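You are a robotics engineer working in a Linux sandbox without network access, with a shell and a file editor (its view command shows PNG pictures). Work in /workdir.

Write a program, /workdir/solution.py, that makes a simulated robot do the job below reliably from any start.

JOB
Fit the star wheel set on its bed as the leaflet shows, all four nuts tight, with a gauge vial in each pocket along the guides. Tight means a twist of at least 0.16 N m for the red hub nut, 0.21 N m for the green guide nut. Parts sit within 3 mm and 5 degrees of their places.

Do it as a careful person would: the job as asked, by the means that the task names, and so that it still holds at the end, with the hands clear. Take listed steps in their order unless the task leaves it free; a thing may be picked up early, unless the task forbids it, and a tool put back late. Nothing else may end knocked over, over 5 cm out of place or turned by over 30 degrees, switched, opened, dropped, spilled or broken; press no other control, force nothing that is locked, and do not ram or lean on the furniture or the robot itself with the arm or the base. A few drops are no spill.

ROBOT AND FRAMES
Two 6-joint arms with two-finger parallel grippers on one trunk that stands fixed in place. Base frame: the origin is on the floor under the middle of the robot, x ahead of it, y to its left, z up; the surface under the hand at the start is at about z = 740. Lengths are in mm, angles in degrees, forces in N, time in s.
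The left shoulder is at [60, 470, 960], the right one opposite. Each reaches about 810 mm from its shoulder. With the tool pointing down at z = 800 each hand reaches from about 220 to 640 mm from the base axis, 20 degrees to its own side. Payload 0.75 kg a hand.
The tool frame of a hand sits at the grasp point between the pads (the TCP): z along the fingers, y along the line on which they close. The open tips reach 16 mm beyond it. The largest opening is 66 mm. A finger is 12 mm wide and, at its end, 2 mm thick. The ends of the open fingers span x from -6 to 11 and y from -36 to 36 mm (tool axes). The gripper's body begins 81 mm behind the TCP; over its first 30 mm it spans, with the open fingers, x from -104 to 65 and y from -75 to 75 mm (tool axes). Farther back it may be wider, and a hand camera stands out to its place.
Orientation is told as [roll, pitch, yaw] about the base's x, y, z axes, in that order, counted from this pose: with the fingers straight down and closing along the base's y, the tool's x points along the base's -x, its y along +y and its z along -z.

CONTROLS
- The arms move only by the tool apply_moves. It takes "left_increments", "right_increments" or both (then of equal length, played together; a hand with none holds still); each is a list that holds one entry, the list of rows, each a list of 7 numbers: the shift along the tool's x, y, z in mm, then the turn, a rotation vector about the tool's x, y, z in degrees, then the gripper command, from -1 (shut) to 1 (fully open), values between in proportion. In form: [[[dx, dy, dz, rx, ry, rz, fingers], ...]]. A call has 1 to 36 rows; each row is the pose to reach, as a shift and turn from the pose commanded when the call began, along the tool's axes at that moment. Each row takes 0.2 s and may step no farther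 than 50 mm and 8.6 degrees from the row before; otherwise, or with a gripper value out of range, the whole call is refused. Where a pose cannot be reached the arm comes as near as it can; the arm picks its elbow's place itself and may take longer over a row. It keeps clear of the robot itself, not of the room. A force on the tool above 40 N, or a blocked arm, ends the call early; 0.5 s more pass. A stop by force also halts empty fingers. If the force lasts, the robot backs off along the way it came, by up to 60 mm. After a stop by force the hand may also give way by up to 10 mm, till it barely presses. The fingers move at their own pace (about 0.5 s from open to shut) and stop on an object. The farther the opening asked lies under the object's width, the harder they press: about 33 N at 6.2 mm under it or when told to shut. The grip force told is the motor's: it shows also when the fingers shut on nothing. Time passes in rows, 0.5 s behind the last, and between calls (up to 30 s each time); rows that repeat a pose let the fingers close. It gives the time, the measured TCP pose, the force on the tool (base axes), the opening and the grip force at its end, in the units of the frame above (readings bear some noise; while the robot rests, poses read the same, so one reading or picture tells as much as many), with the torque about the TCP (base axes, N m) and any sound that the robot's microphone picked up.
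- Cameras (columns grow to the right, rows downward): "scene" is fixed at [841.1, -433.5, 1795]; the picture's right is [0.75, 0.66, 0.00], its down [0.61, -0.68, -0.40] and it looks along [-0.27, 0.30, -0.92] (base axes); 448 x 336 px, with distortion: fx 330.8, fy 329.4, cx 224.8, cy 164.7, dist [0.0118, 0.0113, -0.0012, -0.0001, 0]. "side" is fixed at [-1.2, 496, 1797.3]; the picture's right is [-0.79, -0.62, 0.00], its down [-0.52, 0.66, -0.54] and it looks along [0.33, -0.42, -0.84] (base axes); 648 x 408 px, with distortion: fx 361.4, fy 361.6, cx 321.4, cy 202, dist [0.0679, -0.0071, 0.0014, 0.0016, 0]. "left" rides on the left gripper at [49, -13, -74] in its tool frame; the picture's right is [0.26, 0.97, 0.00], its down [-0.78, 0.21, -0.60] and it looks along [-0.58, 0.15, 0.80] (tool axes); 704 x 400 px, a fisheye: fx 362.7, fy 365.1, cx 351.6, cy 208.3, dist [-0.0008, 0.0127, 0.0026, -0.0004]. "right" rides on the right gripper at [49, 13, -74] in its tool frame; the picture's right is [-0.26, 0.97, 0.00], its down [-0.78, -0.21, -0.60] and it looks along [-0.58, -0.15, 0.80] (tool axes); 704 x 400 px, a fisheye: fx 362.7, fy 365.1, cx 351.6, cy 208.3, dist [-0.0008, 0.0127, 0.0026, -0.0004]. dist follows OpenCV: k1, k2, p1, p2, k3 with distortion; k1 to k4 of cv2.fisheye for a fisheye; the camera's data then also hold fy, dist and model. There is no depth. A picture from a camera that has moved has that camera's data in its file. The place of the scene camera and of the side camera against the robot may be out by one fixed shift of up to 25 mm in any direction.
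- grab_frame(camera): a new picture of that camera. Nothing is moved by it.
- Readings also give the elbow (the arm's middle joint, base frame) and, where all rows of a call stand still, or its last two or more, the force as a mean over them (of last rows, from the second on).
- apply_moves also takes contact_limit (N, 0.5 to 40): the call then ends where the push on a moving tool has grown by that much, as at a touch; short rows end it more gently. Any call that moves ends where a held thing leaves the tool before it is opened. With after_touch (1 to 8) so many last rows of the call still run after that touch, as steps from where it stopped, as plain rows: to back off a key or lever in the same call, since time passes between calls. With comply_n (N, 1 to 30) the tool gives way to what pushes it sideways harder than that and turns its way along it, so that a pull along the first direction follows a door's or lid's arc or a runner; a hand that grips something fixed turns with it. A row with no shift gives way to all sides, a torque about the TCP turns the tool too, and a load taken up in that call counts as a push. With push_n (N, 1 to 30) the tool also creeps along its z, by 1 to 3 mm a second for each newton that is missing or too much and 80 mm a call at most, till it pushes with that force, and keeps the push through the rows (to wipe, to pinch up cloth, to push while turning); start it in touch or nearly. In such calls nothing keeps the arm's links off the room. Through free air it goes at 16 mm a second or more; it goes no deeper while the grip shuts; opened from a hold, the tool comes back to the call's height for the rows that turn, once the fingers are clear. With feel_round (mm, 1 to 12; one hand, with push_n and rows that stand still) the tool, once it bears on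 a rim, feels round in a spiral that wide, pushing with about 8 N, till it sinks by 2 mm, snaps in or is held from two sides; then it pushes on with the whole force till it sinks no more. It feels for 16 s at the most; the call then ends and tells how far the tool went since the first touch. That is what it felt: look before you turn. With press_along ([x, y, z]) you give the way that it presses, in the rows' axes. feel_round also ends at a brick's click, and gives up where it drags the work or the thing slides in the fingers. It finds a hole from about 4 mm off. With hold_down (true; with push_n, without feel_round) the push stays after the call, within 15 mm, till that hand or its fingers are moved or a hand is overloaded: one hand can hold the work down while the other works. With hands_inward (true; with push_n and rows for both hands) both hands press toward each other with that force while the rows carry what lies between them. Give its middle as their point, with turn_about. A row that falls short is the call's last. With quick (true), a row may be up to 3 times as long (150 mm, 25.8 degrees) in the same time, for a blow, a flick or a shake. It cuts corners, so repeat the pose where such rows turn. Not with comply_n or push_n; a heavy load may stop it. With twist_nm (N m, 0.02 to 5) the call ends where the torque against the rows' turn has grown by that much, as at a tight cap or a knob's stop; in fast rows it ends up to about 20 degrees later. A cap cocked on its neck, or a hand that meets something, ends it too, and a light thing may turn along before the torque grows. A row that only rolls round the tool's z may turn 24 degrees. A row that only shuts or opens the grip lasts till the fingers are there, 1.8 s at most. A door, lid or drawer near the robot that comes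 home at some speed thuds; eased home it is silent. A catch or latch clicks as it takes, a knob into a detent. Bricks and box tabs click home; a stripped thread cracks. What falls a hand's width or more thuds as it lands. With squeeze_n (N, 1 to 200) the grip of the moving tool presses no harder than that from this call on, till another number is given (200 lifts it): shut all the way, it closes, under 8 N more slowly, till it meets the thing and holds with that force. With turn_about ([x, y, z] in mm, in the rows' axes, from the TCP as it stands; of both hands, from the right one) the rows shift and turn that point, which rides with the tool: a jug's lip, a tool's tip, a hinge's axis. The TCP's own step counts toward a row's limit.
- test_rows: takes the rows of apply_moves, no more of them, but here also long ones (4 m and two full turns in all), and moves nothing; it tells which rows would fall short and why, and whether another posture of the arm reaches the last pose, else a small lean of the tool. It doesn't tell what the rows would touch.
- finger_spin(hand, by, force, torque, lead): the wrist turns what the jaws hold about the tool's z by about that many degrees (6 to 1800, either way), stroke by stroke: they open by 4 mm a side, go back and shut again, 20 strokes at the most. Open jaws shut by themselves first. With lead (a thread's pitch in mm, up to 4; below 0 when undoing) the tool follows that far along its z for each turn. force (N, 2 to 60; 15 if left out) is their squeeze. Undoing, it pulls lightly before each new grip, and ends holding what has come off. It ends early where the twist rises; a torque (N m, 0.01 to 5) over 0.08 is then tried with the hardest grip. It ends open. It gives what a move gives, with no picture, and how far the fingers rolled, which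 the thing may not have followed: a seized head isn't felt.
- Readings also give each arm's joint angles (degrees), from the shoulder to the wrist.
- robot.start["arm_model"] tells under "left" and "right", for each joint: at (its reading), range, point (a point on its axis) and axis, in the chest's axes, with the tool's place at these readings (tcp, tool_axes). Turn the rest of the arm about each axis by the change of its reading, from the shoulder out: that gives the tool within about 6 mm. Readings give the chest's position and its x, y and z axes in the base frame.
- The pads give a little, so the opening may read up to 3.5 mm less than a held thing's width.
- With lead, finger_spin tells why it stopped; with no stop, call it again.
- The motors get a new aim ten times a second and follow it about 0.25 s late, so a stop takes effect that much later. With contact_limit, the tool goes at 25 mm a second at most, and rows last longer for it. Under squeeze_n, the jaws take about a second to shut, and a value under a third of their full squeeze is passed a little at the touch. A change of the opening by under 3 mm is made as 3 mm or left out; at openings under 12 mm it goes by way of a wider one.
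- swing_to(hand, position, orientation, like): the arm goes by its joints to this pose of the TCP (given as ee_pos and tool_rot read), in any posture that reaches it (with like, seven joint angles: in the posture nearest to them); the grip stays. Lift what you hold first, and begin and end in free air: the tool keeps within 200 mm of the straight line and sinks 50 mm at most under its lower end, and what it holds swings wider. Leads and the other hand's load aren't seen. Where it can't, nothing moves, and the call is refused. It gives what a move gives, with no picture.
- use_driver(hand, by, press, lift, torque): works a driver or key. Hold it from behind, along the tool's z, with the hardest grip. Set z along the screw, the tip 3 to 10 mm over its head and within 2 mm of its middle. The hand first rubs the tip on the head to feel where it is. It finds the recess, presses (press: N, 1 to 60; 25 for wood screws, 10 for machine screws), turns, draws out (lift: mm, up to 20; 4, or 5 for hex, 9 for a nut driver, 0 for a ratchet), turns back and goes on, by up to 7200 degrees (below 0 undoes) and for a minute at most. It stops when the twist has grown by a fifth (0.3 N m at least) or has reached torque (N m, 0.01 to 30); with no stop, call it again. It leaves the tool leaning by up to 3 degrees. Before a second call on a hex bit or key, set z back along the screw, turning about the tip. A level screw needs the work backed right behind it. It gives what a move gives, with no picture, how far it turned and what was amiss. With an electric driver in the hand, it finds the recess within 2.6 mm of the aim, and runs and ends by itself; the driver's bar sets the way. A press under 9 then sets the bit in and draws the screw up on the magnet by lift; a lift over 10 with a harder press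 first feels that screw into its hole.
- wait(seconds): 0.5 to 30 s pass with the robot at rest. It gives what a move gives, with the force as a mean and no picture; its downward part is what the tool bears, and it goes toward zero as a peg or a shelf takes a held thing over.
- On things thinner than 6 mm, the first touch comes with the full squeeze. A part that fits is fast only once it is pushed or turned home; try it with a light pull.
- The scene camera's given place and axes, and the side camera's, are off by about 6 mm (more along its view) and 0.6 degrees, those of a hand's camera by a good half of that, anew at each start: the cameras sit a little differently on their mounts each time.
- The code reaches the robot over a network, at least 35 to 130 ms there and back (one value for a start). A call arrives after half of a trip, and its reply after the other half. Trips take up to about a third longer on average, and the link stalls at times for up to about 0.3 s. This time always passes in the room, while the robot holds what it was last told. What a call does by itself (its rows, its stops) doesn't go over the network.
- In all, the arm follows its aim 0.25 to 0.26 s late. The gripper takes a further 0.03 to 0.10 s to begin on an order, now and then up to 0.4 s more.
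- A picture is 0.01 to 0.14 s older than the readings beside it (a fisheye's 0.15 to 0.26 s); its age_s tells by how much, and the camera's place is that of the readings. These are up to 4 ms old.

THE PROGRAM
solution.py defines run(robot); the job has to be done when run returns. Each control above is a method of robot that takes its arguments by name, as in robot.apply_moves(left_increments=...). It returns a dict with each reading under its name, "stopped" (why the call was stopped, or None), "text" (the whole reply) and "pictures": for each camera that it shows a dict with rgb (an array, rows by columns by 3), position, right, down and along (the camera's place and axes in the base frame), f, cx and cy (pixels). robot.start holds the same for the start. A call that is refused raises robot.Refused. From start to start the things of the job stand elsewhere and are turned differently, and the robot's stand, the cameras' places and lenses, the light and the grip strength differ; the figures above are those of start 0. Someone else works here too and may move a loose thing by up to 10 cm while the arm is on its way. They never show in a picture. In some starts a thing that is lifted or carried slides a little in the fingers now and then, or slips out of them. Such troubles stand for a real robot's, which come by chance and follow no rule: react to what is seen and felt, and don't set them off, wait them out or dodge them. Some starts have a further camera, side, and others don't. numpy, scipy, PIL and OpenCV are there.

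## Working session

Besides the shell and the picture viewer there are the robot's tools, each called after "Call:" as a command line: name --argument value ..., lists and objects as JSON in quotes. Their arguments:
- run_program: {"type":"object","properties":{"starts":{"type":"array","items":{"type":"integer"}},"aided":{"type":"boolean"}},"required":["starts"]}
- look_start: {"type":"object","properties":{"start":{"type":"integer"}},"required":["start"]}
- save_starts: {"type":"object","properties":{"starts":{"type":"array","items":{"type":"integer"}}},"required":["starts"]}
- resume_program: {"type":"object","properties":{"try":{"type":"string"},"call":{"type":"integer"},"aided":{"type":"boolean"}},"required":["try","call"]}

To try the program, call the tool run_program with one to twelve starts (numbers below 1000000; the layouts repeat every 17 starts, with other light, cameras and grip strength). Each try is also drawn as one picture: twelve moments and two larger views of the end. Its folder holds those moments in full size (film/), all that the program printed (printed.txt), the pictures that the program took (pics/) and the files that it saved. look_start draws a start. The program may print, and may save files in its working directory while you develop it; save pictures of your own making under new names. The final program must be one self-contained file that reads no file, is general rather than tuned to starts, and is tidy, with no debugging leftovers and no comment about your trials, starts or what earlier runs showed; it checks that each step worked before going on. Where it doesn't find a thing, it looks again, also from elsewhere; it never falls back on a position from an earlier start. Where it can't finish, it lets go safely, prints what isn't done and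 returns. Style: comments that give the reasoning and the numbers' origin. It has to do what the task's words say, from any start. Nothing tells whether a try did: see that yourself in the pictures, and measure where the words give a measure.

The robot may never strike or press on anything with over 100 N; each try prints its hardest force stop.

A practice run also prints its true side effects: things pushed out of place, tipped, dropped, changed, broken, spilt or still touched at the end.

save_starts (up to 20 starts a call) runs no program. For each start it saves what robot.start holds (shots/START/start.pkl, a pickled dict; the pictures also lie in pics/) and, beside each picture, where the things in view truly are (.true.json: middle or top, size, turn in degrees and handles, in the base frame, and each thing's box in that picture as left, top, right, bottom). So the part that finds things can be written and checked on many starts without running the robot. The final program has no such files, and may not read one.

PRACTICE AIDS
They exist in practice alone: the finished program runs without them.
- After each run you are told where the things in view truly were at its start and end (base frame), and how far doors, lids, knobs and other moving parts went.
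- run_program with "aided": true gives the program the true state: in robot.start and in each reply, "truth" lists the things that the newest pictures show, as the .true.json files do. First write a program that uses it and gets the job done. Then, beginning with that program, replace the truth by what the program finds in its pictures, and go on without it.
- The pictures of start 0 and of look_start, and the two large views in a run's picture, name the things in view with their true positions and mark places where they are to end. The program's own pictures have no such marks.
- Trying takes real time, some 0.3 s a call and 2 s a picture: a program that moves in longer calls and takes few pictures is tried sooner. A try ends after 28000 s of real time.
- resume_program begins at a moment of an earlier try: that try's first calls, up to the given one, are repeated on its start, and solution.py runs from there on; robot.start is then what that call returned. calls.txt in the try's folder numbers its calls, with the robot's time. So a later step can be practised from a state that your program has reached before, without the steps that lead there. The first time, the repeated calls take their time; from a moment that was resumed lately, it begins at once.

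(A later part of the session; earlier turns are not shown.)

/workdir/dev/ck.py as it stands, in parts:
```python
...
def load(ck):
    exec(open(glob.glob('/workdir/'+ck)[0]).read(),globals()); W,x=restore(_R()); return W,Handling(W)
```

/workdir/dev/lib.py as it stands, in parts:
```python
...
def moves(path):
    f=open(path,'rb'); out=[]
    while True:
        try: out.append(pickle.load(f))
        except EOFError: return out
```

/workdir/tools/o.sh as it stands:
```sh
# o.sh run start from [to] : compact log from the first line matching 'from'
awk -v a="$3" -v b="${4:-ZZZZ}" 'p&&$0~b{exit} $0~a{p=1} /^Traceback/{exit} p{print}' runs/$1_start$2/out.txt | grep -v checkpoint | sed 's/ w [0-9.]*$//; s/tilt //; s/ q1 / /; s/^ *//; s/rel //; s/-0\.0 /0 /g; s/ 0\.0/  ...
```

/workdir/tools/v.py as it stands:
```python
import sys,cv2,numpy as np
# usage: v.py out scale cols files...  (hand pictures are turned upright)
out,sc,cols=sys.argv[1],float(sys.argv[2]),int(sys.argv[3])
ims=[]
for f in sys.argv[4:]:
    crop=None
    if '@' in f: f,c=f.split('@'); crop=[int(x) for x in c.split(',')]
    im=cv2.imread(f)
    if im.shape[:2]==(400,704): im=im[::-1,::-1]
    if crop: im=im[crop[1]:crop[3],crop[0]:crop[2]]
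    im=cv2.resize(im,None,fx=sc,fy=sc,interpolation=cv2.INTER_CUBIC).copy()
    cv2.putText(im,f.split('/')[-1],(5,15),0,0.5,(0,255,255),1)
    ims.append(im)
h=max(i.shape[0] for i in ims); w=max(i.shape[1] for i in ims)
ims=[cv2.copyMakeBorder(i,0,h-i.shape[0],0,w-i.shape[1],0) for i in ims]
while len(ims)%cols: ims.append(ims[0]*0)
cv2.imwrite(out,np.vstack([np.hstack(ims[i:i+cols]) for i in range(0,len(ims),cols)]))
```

```bash
cd /workdir; python tools/v.py /tmp/a.png 0.9 2 runs/039_start44/s0734.jpg runs/039_start44/s0742.jpg runs/039_start44/s0748.jpg runs/039_start44/s0758.jpg; sed -n '736,742p' runs/039_start44/calls.txt | cut -c1-300;  grep -n "NEW" runs/039_start44/out.txt | sed 's/^.*look \([0-9]*\).*NEW/\1 NEW/' | tail -4 | cut -c1-200
```

```text
736 1053.8 s wait
737 1053.8 s grab_frame
738 1062.0 s apply_moves
739 1066.0 s apply_moves
740 1067.0 s apply_moves
741 1068.0 s wait
742 1068.1 s grab_frame
63 NEW guide [541.1 292.2] -2 [582.0, 288.0, 745.0]
66 NEW green nut [424.9 296.9] 19 [423.0, 294.0, 753.0]
78 NEW vial [580.2 509.8] 0 [579.0, 507.0, 771.0]
81 NEW guide [673.0 285.2] 3 [713.0, 285.0, 745.0]
```

View /tmp/a.png

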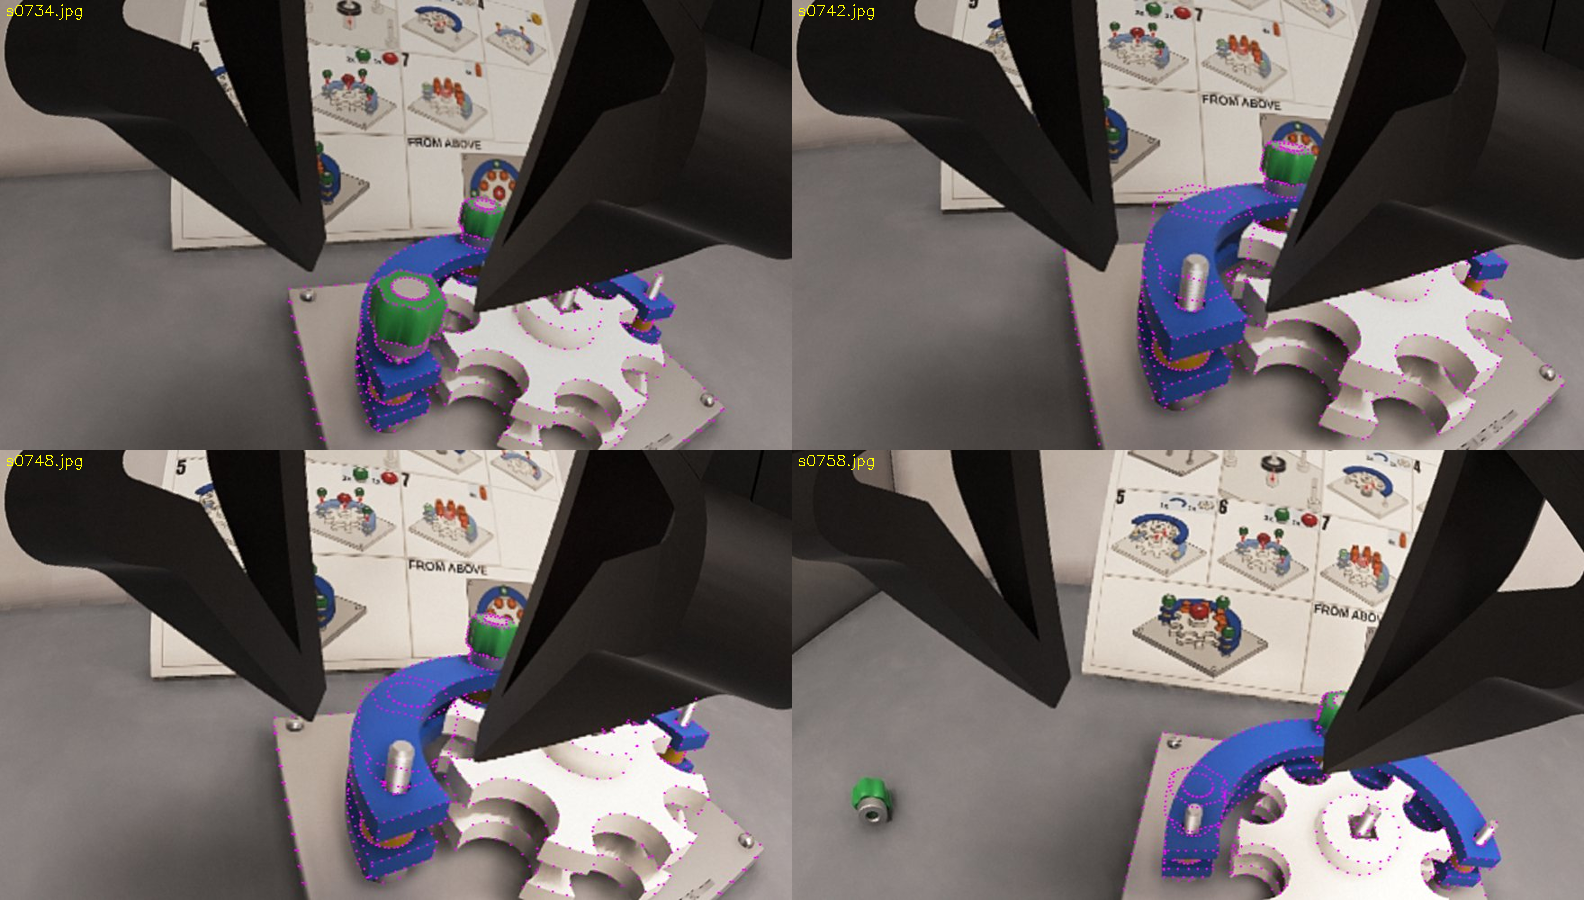

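```bash
cd /workdir; cat src/91_survey.py; sh tools/o.sh 039 37 "^TAKE n(29|30)" "^TROUBLE 395" | cut -c1-170 | grep -v "^look [0-9]* *$" | head -40
```

```text
# ---------------------------------------------------------------------------------------------
# Finding the things.  The fixed cameras show a spacer 6 pixels wide and are often behind an arm,
# so the hands' cameras are used.
# ---------------------------------------------------------------------------------------------

class Overhead:
    """A picture laid flat on the table, where each kind's footprint can be searched for."""

    CELL, REACH = 2.0, 480.0
    # A kind's range of hues, or whether it is lighter (1) or darker (-1) than the grey table;
    # and the heights at which it shows that over its whole footprint.
    LOOKS = {"bed": (1, (-1,)), "wheel": (1, (9,)), "collar": (-1, (1, 11)), "guide": ((195, 245), (1, 9)),
             "vial": ((14, 39), (3, 42)), "red nut": ((-20, 12), (11, 22)), "green nut": ((100, 165), (11, 22)),
             "spacer": ((41, 75), (1, 11))}

    def __init__(self, view, camera):
        self.view, self.camera = view, camera
        line = np.arange(-400, 400, self.CELL)
        self.cells = np.stack(np.meshgrid(line, line), -1) + camera[:2, 3]
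        pixels, seen = self.plane(TABLE)
        # Dividing by the table's colour takes out the camera's cast and the light's.
        balanced = view.smooth / np.median(view.at(view.smooth, pixels[seen]), 0)
        self.hue, self.saturation, self.value = cv2.split(cv2.cvtColor(balanced, cv2.COLOR_RGB2HSV))

    def plane(self, z):
        """The pixel of each cell at this height, and whether the picture shows it."""
        points = moved(inverse(self.camera), np.dstack([self.cells, np.full(self.cells.shape[:2], z)]))
        pixels = self.view.pixels(points).astype(np.float32)
        return pixels, self.view.open_at(pixels) & (np.linalg.norm(points, axis=-1) < self.REACH) & (points[..., 2] > 0)

    def paint(self, kind):
        """How much each pixel looks like a kind."""
        colour = self.LOOKS[kind.name][0]
        if colour in (1, -1):
            return colour * np.log(self.value + 0.05)
        return ((self.saturation > 0.35) & ((self.hue - colour[0]) % 360 < colour[1] - colour[0])).astype(np.float32)

    def places(self, kind, z):
        """Where things of a kind seem to stand on the level z, the likeliest first."""
        heights = self.LOOKS[kind.name][1]
        planes, paint = [self.plane(z + height) for height in heights], self.paint(kind)
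        flat = np.min([cv2.remap(paint, pixels, None, cv2.INTER_LINEAR) for pixels, _ in planes], 0)
        seen = cv2.erode(np.all([seen for _, seen in planes], 0).astype(np.uint8), np.ones((5, 5)))
        # Only the slopes' directions count, so that a faint whole outline beats a strong piece of one.
        slopes = np.gradient(cv2.GaussianBlur(flat, (0, 0), 1)) * seen
        slopes /= np.hypot(*slopes) + 0.015
        half = math.ceil(kind.radius / self.CELL) + 4
        line = np.arange(-half, half + 1) * self.CELL
        grid = np.stack(np.meshgrid(line, line, heights[-1]), -1)[:, :, 0]
        # Turned by half a step, the rim moves by one cell and a half.
        yaws = np.arange(0, kind.period or 1, math.degrees(3 * self.CELL / kind.radius))
        scores = []
        for yaw in yaws:
            inside = np.clip(0.5 - kind.shape.distance(grid @ about(2, yaw)) / (2 * self.CELL), 0, 1)
            wanted = np.array(np.gradient(inside))
            scores.append(sum(cv2.filter2D(slope, -1, kernel) for slope, kernel in zip(slopes, wanted)) / np.hypot(*wanted).sum())
        best, turns = np.max(scores, 0), np.argmax(scores, 0)
        peaks = np.argwhere((best > 0.3) & (best == cv2.dilate(best, np.ones((11, 11)))))
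        return [upright(*self.cells[i, j], z, yaws[turns[i, j]]) for i, j in sorted(peaks, key=lambda at: -best[tuple(at)])]


class Survey:
    # Each round's lines of sight: their azimuths for the left arm, and the distances along them
    # from the shoulder.  The second round looks between the lines of the first.
    ROUNDS = (((-48, (620, 490)), (-66, (500, 390)), (-42, (330,)), (-12, (310, 440, 570))),
              ((-30, (660, 540, 410, 290)), (-58, (300, 440, 570)), (2, (600, 470, 340))))

    def __init__(self, handling):
        self.handling, self.world = handling, handling.world
        self.given_up = set()

    def calibrate(self, arm):
        """Looks at the bed from several postures, which tells by how much the joints read off."""
        bed, seen = self.world.bed, 0
        for distance, lean, swivel in ((300, 0, 0), (170, 35, 0), (150, 40, -25), (150, 30, 25), (120, 45, 0)):
            self.handling.face(arm, moved(bed.pose(), (-15, 0, 10)), distance, lean, swivel)
            seen += bool(self.world.observe(arm, arm.look(), bed, 0.45))
        return seen >= 3

    def find_bed(self):
        world, bed = self.world, self.world.bed
        for x, y in ((600, 0), (500, 0), (550, 200), (550, -200)):
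            for arm in world.arms:
                self.handling.face(arm, np.array([x, y, TABLE]), 300, 0)
                view = arm.look()
                places = Overhead(view, arm.camera.pose()).places(bed.kind, TABLE + PLATE)[:6]
                if places:
                    # Its plate fits when turned round too, so the best place is wanted, not the first.
                    world.enter(bed, None, places[0], (20, 20, 0.5, 0.05, 0.05, 5))
                    if (world.observe(arm, view, bed, 0.45, [inverse(places[0]) @ place for place in places])
                            and all(self.calibrate(each) for each in world.arms)):
                        return
                    world.lose(bed)
        raise Trouble("the bed is not found")

    def has_room(self, thing, place):
        """Whether a thing could have this place without being inside another."""
        return (self.world.clutter(thing).distance(moved(place, thing.shape.edges[::9, :3]), table=False) < 0).mean() < 0.1

    def spot(self, arm, view):
        """Enters the missing parts that a picture shows."""
        world, overhead = self.world, Overhead(view, arm.camera.pose())
        for kind in KINDS.values():
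            wanted = [thing for thing in world.missing if thing.kind is kind]
            places = [place for place in overhead.places(kind, TABLE) if self.has_room(wanted[0], place)] if wanted else []
            for place in places[:len(wanted) + 3]:
                if wanted and self.has_room(wanted[0], place):
                    world.enter(wanted[0], None, place, (6, 6, 0.4, 0.05, 0.05, 3))
                    # Shadows and the like get up to 0.45 of a contour on to edges, parts 0.7 or more.
                    if world.observe_turned(arm, view, wanted[0], 0.6) and self.has_room(wanted[0], wanted[0].pose()):
                        wanted.pop(0)
                    else:
                        world.lose(wanted[0])

    def scan(self, arm, point, distance=230, swivel=0):
        """Looks at a point of the table: checks on the loose parts in view, and finds missing ones."""
        world = self.world
        self.handling.face(arm, np.r_[point[:2], TABLE], distance, 0, swivel)
        view = arm.look()
        world.observe(arm, view, world.bed)
        for thing in sorted(world.loose(), key=lambda thing: length(thing.pose()[:2, 3] - point[:2])):
            points = moved(inverse(arm.camera.pose()) @ thing.pose(), thing.shape.edges[::9, :3])
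            shown = view.open_at(view.pixels(points)).mean()
            if shown > 0.5 and length(points.mean(0)) < 400:
                thing.doubt(unsure(thing.kind, (1.5, 1.5, 0, 0, 0, 1)))
                if world.observe_turned(arm, view, thing) == 0 and shown > 0.8:
                    world.lose(thing)
        if world.missing:
            self.spot(arm, view)

    def sweep(self, lines):
        for arm in self.world.arms[::-1]:
            for azimuth, distances in lines:
                for distance in distances:
                    if self.world.missing:
                        self.scan(arm, arm.shoulder[:3, 3] + distance * heading(azimuth * arm.sign))

    def search(self, again=False):
        """Looks for the missing parts: first around where they were last, then all over the table."""
        world = self.world
        if set(world.missing) <= self.given_up and not again:
            return
        for thing in list(world.missing) if world.area is not None else []:
            last = thing.pose()[:3, 3]
            arm = world.nearest_arm(last)
            for ahead, swivel in ((0, 0), (-90, -30), (-90, 30), (60, 0)):
                if thing in world.missing:
                    self.scan(arm, last + ahead * heading(arm.azimuth_to(last)), 230, swivel)
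        for lines in self.ROUNDS:
            self.sweep(lines)
        self.given_up = set(world.missing)

    def check_on(self, arm, part):
        """Before the hand goes down among the parts, it sees that they are where they were."""
        middle = moved(part.pose(), part.shape.edges[:, :3]).mean(0)
        self.scan(arm, middle - 30 * heading(arm.azimuth_to(middle)), 170 + 0.6 * part.kind.radius)
        self.search()
```

```bash
cd /workdir; awk '/^THREAD n256/{p=1} p' runs/039_start37/out.txt | awk '/SEATED/{c++} c>=1' | grep -v checkpoint | cut -c1-200 | sed -n '1,200p' | awk '/TROUBLE 395/{exit} {print}' | grep -vE "^ +(n[0-9]|>)" | tail -42; tail -c 1500 runs/039_start37/printed.txt
```

```text
  SEATED t437 the middle spacer ([651.0, 30.0, 780.0], [774.0, 786.0], -38.0, 0)
   look 324 bed 0.67 n333 x1 [-0.1 0.3 1.0 0.0 -0.1 0.0] | spacer 0.75 n106 x0 [0.2 0.7 -0.0 0.0 -0.0 -0.0] | spacer 0.80 n98 x0 [0.5 0.8 -0.1 0.0 -0.0 -0.0] | redN 0.93 n81 x0 [0.6 -0.0 0.1 0.0 0.0 0
TAKE n324 t443 spacer cost 7.1 p0.0 r (319,-272) L8 a-1 h0 t0 c0.0 q[20, 132, -3, 18] -> r (344,43) L8 a-1 h0 t0 c0.0 q[57, 56, -2, 57]
   look 329 spacer 0.83 n151 x0 [0.3 -0.2 -0.1 0.0 -0.0 0.0]
   look 332 spacer 0.76 n193 x1 [0.3 0.4 0.4 0.0 0.0 0.0]
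   look 339 spacer* 0.65 n210 x2 [1.4 -0.4 -0.2 -0.1 -2.5 0.0]
  hold err [-0.9 0.3 -0.0] [0.2 2.8 -0.3] w 18.2 truth ([321.0, -269.0, 850.0], [844.0, 856.0], 37.0, 0)
PUT n339 t462 r (344,43) L5 a-1 h0 t0 c0.0 q[60, 51, -2, 63]
   look 342 spacer* 0.59 n213 x0 [-0.2 -0.0 0.2 -0.3 0.3 -0.0]
   look 350 bed 0.75 n354 x0 [0.1 -0.4 0.2 -0.1 -0.1 -0.0] | greenN 0.74 n183 x0 [-0.3 0.3 0.4 -0.0 0.0 0.0] | greenN 0.73 n183 x5 [-0.2 0.4 0.4 -0.0 0.0 -18.4] | greenN 0.73 n183 x5 [-0.4 0.2 0.4 -0.
TAKE n350 t482 spacer cost 0.1 p0.1 l (345,45) L18 a-4 h0 t0 c0.0 q[39, 95, 1, 30] -> l (565,113) L18 a-1 h0 t0 c0.0 q[54, 57, 3, 53]
   look 355 spacer 0.79 n142 x1 [-0.3 -0.8 -0.4 -0.0 0.0 -0.0]
   look 358 spacer 0.72 n187 x1 [-0.1 -0.5 -0.0 0.0 0.1 0.0]
   look 366 spacer* 0.73 n198 x2 [0.6 0.4 -1.0 0.1 -2.1 -0.0]
  hold err [-0.3 -0.3 0.7] [-0.3 2.5 -0.1] w 18.5 truth ([345.0, 46.0, 852.0], [846.0, 858.0], 60.0, 0)
THREAD n366 t500 the left spacer entry 38.0 l (565,113) L16 a-1 h0 t0 c0.0 q[56, 52, 2, 58]
   look 369 bed 0.65 n504 x1 [-0.2 0.1 0.4 -0.0 -0.1 0.0] | wheel 0.71 n677 x24 [0.1 -1.0 -0.2 0.2 -0.2 0.1] | guide 0.61 n377 x3 | spacer* 0.73 n198 x0 [0.1 0.1 -0.1 0.0 -0.1 -0.0]
   look 372 bed 0.75 n363 x1 [0.1 0.1 0.2 0.1 0.1 0.0] | wheel 0.68 n730 x30 | guide 0.60 n365 x3 | spacer* 0.73 n198 x0 [-0.0 0.1 0.1 0.1 -0.0 0.0]
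   look 376 bed 0.73 n365 x0 [0.0 -0.1 0.2 0.0 -0.0 -0.0] | wheel 0.69 n722 x38 [0.2 -1.1 -0.6 0.3 -0.3 0.2] | guide 0.60 n379 x2 | spacer* 0.73 n198 x0 [-0.1 0.0 0.1 0.0 -0.1 0.0]
   look 379 bed 0.70 n357 x1 [-0.2 0.3 0.0 0.0 0.0 -0.1] | wheel 0.67 n713 x42 [0.1 -1.2 -0.6 0.3 -0.3 0.2] | spacer 0.15 n15 x0 | guide 0.59 n383 x1 | spacer* 0.73 n198 x0 [-0.1 -0.0 0.1 0.0 0.1 0.0]
   look 382 bed 0.69 n322 x1 [0.1 0.0 -0.1 -0.1 -0.1 -0.0] | wheel 0.66 n634 x47 [0.2 -1.2 -0.4 0.4 -0.3 0.3] | spacer 0.50 n18 x4 | guide 0.58 n385 x1 | spacer* 0.69 n179 x1 [-0.3 -0.0 0.3 -0.2 0.2 0
   look 385 bed 0.58 n372 x3 [0.3 0.2 0.5 -0.0 -0.0 0.0] | wheel 0.68 n524 x42 [0.2 -1.1 -0.3 0.4 -0.2 0.3] | spacer 0.63 n20 x2 | guide 0.63 n336 x3 | spacer* 0.63 n128 x0 [-0.1 0.0 0.1 -0.0 -0.1 -0.
  LET GO
   look 391 bed 0.63 n540 x4 [0.6 -0.6 -0.8 -0.1 0.0 0.0] | wheel 0.73 n616 x17 | spacer 0.78 n62 x0 | guide 0.68 n383 x6 | spacer 0.80 n76 x2 [-0.3 0.3 -1.2 -0.0 -0.1 -0.0] | spacer 0.82 n98 x10 [-0.
  INSPECT [-0.2 0.5 -0.4 -0.1 -0.1]
  SEATED t529 the left spacer ([564.0, 118.0, 780.0], [774.0, 786.0], 83.0, 0)
TROUBLE 393 a place is too far for the right arm
n311 the right arm was stopped: stopped in row 4 (right hand): the held thing left the tool; the commanded pose is now the measured one
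n393 a place is too far for the right arm
n395 a place is too far for the right arm
n397 a place is too far for the right arm
n399 a place is too far for the right arm
n401 a place is too far for the right arm
n403 a place is too far for the right arm
n405 a place is too far for the right arm
not done: the right spacer, the upper guide, the upper wheel, the middle green nut, the left green nut, the right green nut, the red nut, the vial at 22.5 degrees, the vial at -22.5 degrees, the vial at 67.5 degrees, the vial at -67.5 degrees
```

```bash
cd /workdir; sh tools/o.sh 039 37 "^THREAD n256" "SEATED" | cut -c1-150 | tail -22; grep -c "" runs/039_start37/out.txt; grep NEW runs/039_start37/out.txt | sed 's/^ *look \([0-9]*\)[^N]*/\1 /' | grep -o "NEW spacer[^|]*"; tail -n 12 runs/039_start37/out.txt | cut -c1-200
```

```text
n293 [1.7 -0.4 24.9] [-1.3 0.1] lag 0.27 67.8 f [12.8 11.0 1.5]
n294 [1.7 -0.4 24.7] [-0.6 -0.1] lag -0.06 68.0 f [3.0 4.3 3.4]
n295 [1.5 -0.6 22.1] [-0.2 0] lag -0.27 68.3 f [-2.2 0.1 4.2]
n296 [1.3 -0.6 18.5] [-0.3 0.1] lag -0.30 68.8 f [-5.8 -3.1 3.6]
look 298 bed 0.54 n121 x0 [-0.3 0.1 -0.2 0 0 0] | wheel 0.87 n141 x2 | guide 0.76 n489 x2 | spacer* 0.76 n91 x3 [1.3 -0.1 0.6 -0.3 -0.6 0]
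> [3.0 -0.8 19.2] [-0.9 0.4] top 19.2
n299 [2.9 -0.7 16.3] [-1.2 -0.1] lag -0.22 69.2 f [9.5 6.0 3.0]
look 301 bed 0.50 n121 x1 [-0.2 0.1 -0.1 0 0.1 -0.1] | wheel 0.83 n198 x1 | guide 0.78 n498 x1 | spacer* 0.81 n119 x1 [0.4 -0.1 0 -0.2 0.1 0]
> [3.3 -0.8 16.1] [-1.1 0.2] top 16.1
n302 [2.5 -0.6 15.3] [-1.5 -0.1] lag -0.01 68.9 f [15.5 13.6 1.9]
n303 [2.3 -0.6 15.2] [-0.6 0.2] lag -0.18 69.1 f [12.1 9.6 3.1]
n304 [2.3 -0.7 14.6] [-0.9 0.3] lag -0.19 69.1 f [7.7 6.7 1.6]
n305 [2.3 -0.4 14.5] [-0.3 -0.1] lag -0.05 69.3 f [3.0 3.0 4.4]
look 307 bed 0.48 n133 x1 [-0.4 0.3 0.2 0 0.1 -0.1] | wheel 0.81 n218 x1 | guide 0.78 n502 x1 | spacer* 0.78 n117 x1 [0.8 -0.1 0 0 -0.1 0]
> [3.4 -0.7 14.0] [-0.5 0] top 14.0
n308 [2.7 -0.8 14.7] [-1.5 0.1] lag -3.14 68.8 f [29.0 18.3 -10.2]
look 310 bed 0.49 n134 x2 [-0.5 0 0.2 0 0.1 -0.1] | wheel 0.80 n222 x1 | guide 0.78 n496 x1 | spacer* 0.79 n119 x1 [0.5 -0.1 0 -0.1 0 0]
> [3.5 -0.8 14.8] [-1.5 0.2] top 14.8
STOP 311 stopped in row 4 (right hand): the held thing left the tool; the commanded pose is now the measured one
TROUBLE 311 the right arm was stopped: stopped in row 4 (right hand): the held thing left the tool; the commanded pose is now the measured one
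look 320 bed 0.59 n390 x1 [-0.4 -0.6 0 0 0.1 0] | wheel 0.85 n186 x3 | guide 0.83 n476 x7 | spacer 0.87 n72 x2 [-0.4 0.4 -0.7 0 0 0] | spacer 0.78 n96
INSPECT [-0.3 0.3 -0.7 0 0]
248
NEW spacer [319.5 -272.8] -0 [322.0, -269.0, 746.0] 
NEW spacer [425.9 -417.1] -0 [429.0, -412.0, 746.0] 
NEW spacer [288.6 -316.0] 0 [292.0, -312.0, 746.0]
  LET GO
   look 391 bed 0.63 n540 x4 [0.6 -0.6 -0.8 -0.1 0.0 0.0] | wheel 0.73 n616 x17 | spacer 0.78 n62 x0 | guide 0.68 n383 x6 | spacer 0.80 n76 x2 [-0.3 0.3 -1.2 -0.0 -0.1 -0.0] | spacer 0.82 n98 x10 [-0.
  INSPECT [-0.2 0.5 -0.4 -0.1 -0.1]
  SEATED t529 the left spacer ([564.0, 118.0, 780.0], [774.0, 786.0], 83.0, 0)
checkpoint s5 392
TROUBLE 393 a place is too far for the right arm
TROUBLE 395 a place is too far for the right arm
TROUBLE 397 a place is too far for the right arm
TROUBLE 399 a place is too far for the right arm
TROUBLE 401 a place is too far for the right arm
TROUBLE 403 a place is too far for the right arm
TROUBLE 405 a place is too far for the right arm
```

```bash
cd /workdir; sh tools/o.sh 039 7 "^THREAD n712" "^TAKE" | cut -c1-170 | head -6; sh tools/o.sh 039 34 "^THREAD n738" "SEATED" | cut -c1-150 | tail -14; cat src/45_kinematics.py src/75_room.py; python - <<'E'
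import pickle,numpy as np
np.set_printoptions(precision=1,suppress=True,linewidth=200)
f=open('runs/039_start7/moves.pkl','rb')
while 1:
    try: m=pickle.load(f)
    except EOFError: break
    if 708<=m[0]<=715: print(*m[:9])
E
```

```text
THREAD n712 t1072 the middle spacer entry 38.0 l (703,24) L63 a-5 h28 t4 c8.1 q[71, 37, -34, 11]
STOP 713 stopped in row 20 (left hand): the force on the tool passed its limit at 40 N (the readings are from after the stop); the commanded pose is now the measured one
TROUBLE 713 the left arm was stopped: stopped in row 20 (left hand): the force on the tool passed its limit at 40 N (the readings are from after the stop); the commanded 
look 719 spacer* 0.77 n101 x1 [-0.1 0.1 0 -0.1 -0.2 0]
look 728 bed 0.83 n338 x0 [0 0.3 0 0 0 0] | spacer 0.81 n99 x1 [-2.8 -0.6 -0.1 0 0 0] | greenN 0.81 n190 x0 [-0.2 0 0.1 0 0 -0.4] | greenN 0.81 n189 x5 [-0.1 0.1 0.1 0 0 
> [3.5 0.6 27.8] [-9.7 -0.2] top 27.8
n756 [1.4 0.8 26.7] [-8.9 -0.1] lag 0.63 69.1 f [11.9 -9.0 4.1]
n757 [1.6 0.7 26.4] [-8.6 0.1] lag -0.11 69.4 f [2.6 -4.6 3.0]
n758 [1.6 0.3 26.1] [-8.4 0.2] lag -0.01 69.5 f [1.6 -3.9 3.8]
n759 [1.5 0.2 24.5] [-8.1 0.1] lag 0.15 69.8 f [0.4 -2.3 3.8]
look 761 bed 0.65 n138 x1 [-0.4 -0.1 0.2 -0.1 0 0] | guide 0.84 n353 x7 | spacer* 0.61 n139 x5 [1.4 0.1 0.1 -0.1 1.1 0]
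> [3.3 0.5 24.5] [-7.0 0.2] top 24.5
n762 [1.9 0.6 26.3] [-8.9 -0.2] lag -2.79 68.6 f [20.0 -9.8 -7.2]
look 764 bed 0.57 n161 x1 [0.3 -0.1 0.1 0 -0.1 0] | guide 0.87 n341 x3 | spacer* 0.53 n153 x7 [0.5 0.1 0.4 0.1 1.7 0]
> [2.3 0.7 26.7] [-7.1 -0.3] top 26.7
STOP 765 stopped in row 6 (left hand): the force on the tool passed its limit at 44 N (the readings are from after the stop); the commanded pose is no
TROUBLE 765 the left arm was stopped: stopped in row 6 (left hand): the force on the tool passed its limit at 44 N (the readings are from after the st
look 774 bed 0.67 n387 x2 [0.2 0.3 0.1 -0.1 0 -0.3] | wheel 0.80 n165 x3 | guide 0.83 n469 x2 | spacer 0.85 n71 x1 [-0.2 -0.2 -0.8 0 0 0] | spacer 0.7
INSPECT [-0.1 -0.2 -0.8 0 0]


# ---------------------------------------------------------------------------------------------
# An arm's links, from robot.start["arm_model"].  Its six angles are those of the waist, the
# shoulder, the elbow, the forearm's roll, the wrist's bend and the wrist's roll.
# ---------------------------------------------------------------------------------------------

UPPER_ARM = np.array([59.55, 0.0, 300.0])
FOREARM, HAND = 300.0, 199.74
LOWEST, HIGHEST = np.array([-175, -104, 2, -175, -105, -175.0]), np.array([175, 70, 178, 175, 126, 175.0])
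FARTHEST = HIGHEST + (0, 0.35, 0, 0, 0, 0)  # as read: stretched out, the arm sags beyond the command


def links(angles):
    """The joints' points and axes, and the tool's pose, all from the shoulder."""
    waist = about(2, angles[0])
    elbow = waist @ about(1, angles[1]) @ UPPER_ARM
    forearm = waist @ about(1, angles[1] + angles[2] - 90)
    wrist = elbow + FOREARM * forearm[:, 0]
    rolled = forearm @ about(0, angles[3])
    hand = rolled @ about(1, angles[4]) @ about(0, angles[5])
    return (np.array([0 * Z, 0 * Z, elbow, wrist, wrist, wrist]),
            np.array([Z, waist[:, 1], waist[:, 1], forearm[:, 0], rolled[:, 1], hand[:, 0]]),
            pose(wrist + HAND * hand[:, 0], hand @ about(1, 90)))


def rates(angles, point):
    """How a point on the tool shifts and turns for a degree of each joint (6 x 6)."""
    points, axes, _ = links(angles)
    return np.c_[np.radians(np.cross(axes, point - points)), axes].T


def angles_for(tools, roll=0.0):
    """The angles that put the tool at each pose, elbow up; not numbers where it is too far.

    Of the wrist's two ways there, it is the one whose forearm is rolled nearer to roll.
    """
    wrist = tools[..., :3, 3] - HAND * tools[..., :3, 2]
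    span, upper = np.linalg.norm(wrist, axis=-1), length(UPPER_ARM)
    span = np.where((span > 150) & (span < upper + FOREARM), span, np.nan)
    crank = math.atan2(UPPER_ARM[0], UPPER_ARM[2])
    lift = np.arccos((span ** 2 + upper ** 2 - FOREARM ** 2) / (2 * upper * span)) + np.arcsin(wrist[..., 2] / span)
    bend = np.arccos((span ** 2 - upper ** 2 - FOREARM ** 2) / (2 * upper * FOREARM))
    waist, dip = np.arctan2(wrist[..., 1], wrist[..., 0]), bend - lift
    ahead = np.stack([np.cos(waist) * np.cos(dip), np.sin(waist) * np.cos(dip), -np.sin(dip)], -1)
    aside = np.stack([-np.sin(waist), np.cos(waist), 0 * waist], -1)
    rest = np.stack([ahead, aside, np.cross(ahead, aside)], -2) @ tools[..., :3, :3] @ about(1, -90)
    side = np.where(rest[..., 1, 0] * np.sin(np.radians(roll)) >= rest[..., 2, 0] * np.cos(np.radians(roll)), 1, -1)
    return np.degrees(np.stack([waist, np.pi / 2 - crank - lift, bend + crank,
                                np.arctan2(side * rest[..., 1, 0], -side * rest[..., 2, 0]),
                                side * np.arccos(np.clip(rest[..., 0, 0], -1, 1)),
                                np.arctan2(side * rest[..., 0, 1], side * rest[..., 0, 2])], -1))


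def tool_axes(azimuth, lean):
    """The fingers point along azimuth, lean away from straight down, and close level."""
    return about(2, azimuth) @ about(1, -lean) @ TOOL_DOWN


def azimuth_of(tool):
    return wrap(bearing(tool[:3, 1]) - 90)


def tool_for(point, target, azimuth, lean):
    """The pose that puts a point of the tool on a target."""
    return pose(target, tool_axes(azimuth, lean)) @ pose(np.negative(point))


# ---------------------------------------------------------------------------------------------
# Whether an arm has the reach, and its hand the room, for a pose.
# ---------------------------------------------------------------------------------------------

def strain(read, leeway=0.0):
    """What speaks against these joint readings: about 1 is awkward, infinite is out of reach.

    With leeway the shoulder may fall short by that angle, which costs 2 mm of reach a degree.
    """
    _, shoulder, elbow, forearm, bend, roll = np.moveaxis(read, -1, 0)
    out = UPPER_ARM[0] * np.cos(np.radians(shoulder)) + UPPER_ARM[2] * np.sin(np.radians(shoulder)) + FOREARM * np.sin(np.radians(shoulder + elbow))
    # The arm is straight at an elbow of 11 degrees and the wrist at a bend of 0: neither steers
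    # well there.  Nearer than 230 mm to the waist's axis the hand comes close to the arm's foot.
    possible = ((shoulder < FARTHEST[1] + leeway) & (elbow > 15) & (np.abs(bend) > 4) & (bend > -98) & (bend < 118)
                & (np.abs(forearm) < 160) & (np.abs(roll) < 160) & (out > 230))
    cost = (np.clip((shoulder - 62) / 6, 0, None) ** 2 + np.clip((30 - elbow) / 12, 0, None) ** 2
            + np.clip((20 - np.abs(bend)) / 12, 0, None) ** 2 + (forearm / 110) ** 2 + (roll / 150) ** 2)
    return np.where(possible, cost, np.inf)


def crust(low, high, spacing):
    """Points on the faces of a box."""
    lines = [np.linspace(a, b, math.ceil((b - a) / spacing) + 1) for a, b in zip(low, high)]
    points = np.stack(np.meshgrid(*lines), -1).reshape(-1, 3)
    return points[((points == low) | (points == high)).any(1)]


def hand_cloud(arm, opening):
    """Points on the hand, in the tool's frame, and how far each is to keep from other things."""
    fingers = []
    for side in (-1, 1):
        rings = finger_rings(opening, side)
        for first, last in zip(rings, rings[1:]):
            for ring in np.linspace(last, first, math.ceil((last[0, 2] - first[0, 2]) / 4), endpoint=False):
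                fingers += [np.linspace(a, b, math.ceil(length(b - a) / 4), endpoint=False) for a, b in zip(ring, np.roll(ring, 1, 0))]
    fingers = np.vstack(fingers)
    camera = moved(arm.camera.local, crust((-8, -8, -15), (8, 8, 0), 4))
    body = np.vstack([crust((-35, -75, -115), (32, 75, -81), 8), crust((-104, -25, -130), (-35, 25, -81), 12),
                      crust((-33, -35, -230), (33, 35, -115), 12)])
    # The tips are steered by sight to a millimetre; the rest is known less well.
    return (np.vstack([fingers, camera, body]),
            np.r_[np.interp(fingers[:, 2], (-60, 5), (2.5, 0.8)), np.full(len(camera), 2.5), np.full(len(body), 4.0)])


class Clutter:
    """What stands in the way: the table, the things given, and the leaflet behind the bed."""

    FAR = 30.0  # greater distances are of no interest

    def __init__(self, things):
        self.things = [(thing.kind, inverse(thing.pose())) for thing in things]

    def distance(self, points, more=(), table=True):
        """How far each point is from the nearest obstacle; more holds further kinds and poses."""
        distance = points[:, 2] - TABLE if table else np.full(len(points), self.FAR)
        for kind, back in self.things + [(kind, inverse(place)) for kind, place in more]:
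            local = moved(back, points)
            if kind.name == "bed":
                distance = np.minimum(distance, np.max([175 - local[:, 0], np.abs(local[:, 1]) - 235, local[:, 2] - 330], 0))
            near = (local[:, 2] < kind.height + self.FAR) & (np.hypot(local[:, 0], local[:, 1]) < kind.radius + self.FAR)
            if near.any():
                distance[near] = np.minimum(distance[near], kind.shape.distance(local[near]))
        return distance

    def crowding(self, cloud, tools, more=()):
        """What speaks against the hand at these poses: 0 with room to spare, infinite without."""
        points, margins = cloud
        room = np.inf
        for tool in tools:
            placed = moved(tool, points)
            low = placed[:, 2] < TABLE + 105  # the tallest thing is the red nut on the shaft
            if low.any():
                room = min(room, (self.distance(placed[low], more) / margins[low]).min())
            if room < 1:
                return np.inf
        return 1.5 * max(0.0, 2.5 - room) ** 2
708 left [-50.3  42.7 112.6  27.6 -34.  -14.7] [-50.3  43.2 112.5  27.2 -34.4 -14. ] [-50.2  42.9 112.   27.5 -34.9 -14.1] None [-2.   2.9  2.4] [ 0.2  0.  -0. ] 33.0
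709 left [-50.3  43.2 112.5  27.2 -34.4 -14. ] [-50.3  43.2 112.5  27.2 -34.4 -14. ] [-50.2  42.9 112.   27.5 -34.9 -14.1] spacer [-2.7  2.3  1.6] [-0.2 -0.   0. ] 18.7
710 left [-50.3  43.2 112.5  27.2 -34.4 -14. ] [-50.2  26.  115.2  42.7 -22.5 -31.8] [-50.2  23.6 115.6  41.9 -22.7 -31. ] spacer [ 2.  -3.4 -4.4] [-0.1 -0.  -0.1] 18.7
713 left [-50.2  25.9 115.2  42.9 -22.4 -31.9] [-38.3  54.3  60.9  -6.   13.3   9.4] [-32.   65.5  38.  -26.6  14.4  26.6] spacer [ 7.4 -4.1  1.6] [ 0. -0. -0.] 18.7
715 left [-38.3  54.3  61.   -6.   13.3   9.4] [-38.3  54.3  60.9  -6.   13.3   9.5] [-38.3  52.5  60.6  -6.   13.1   9.4] spacer [ 3.1 -1.   0.5] [0.1 0.1 0. ] 18.7
```

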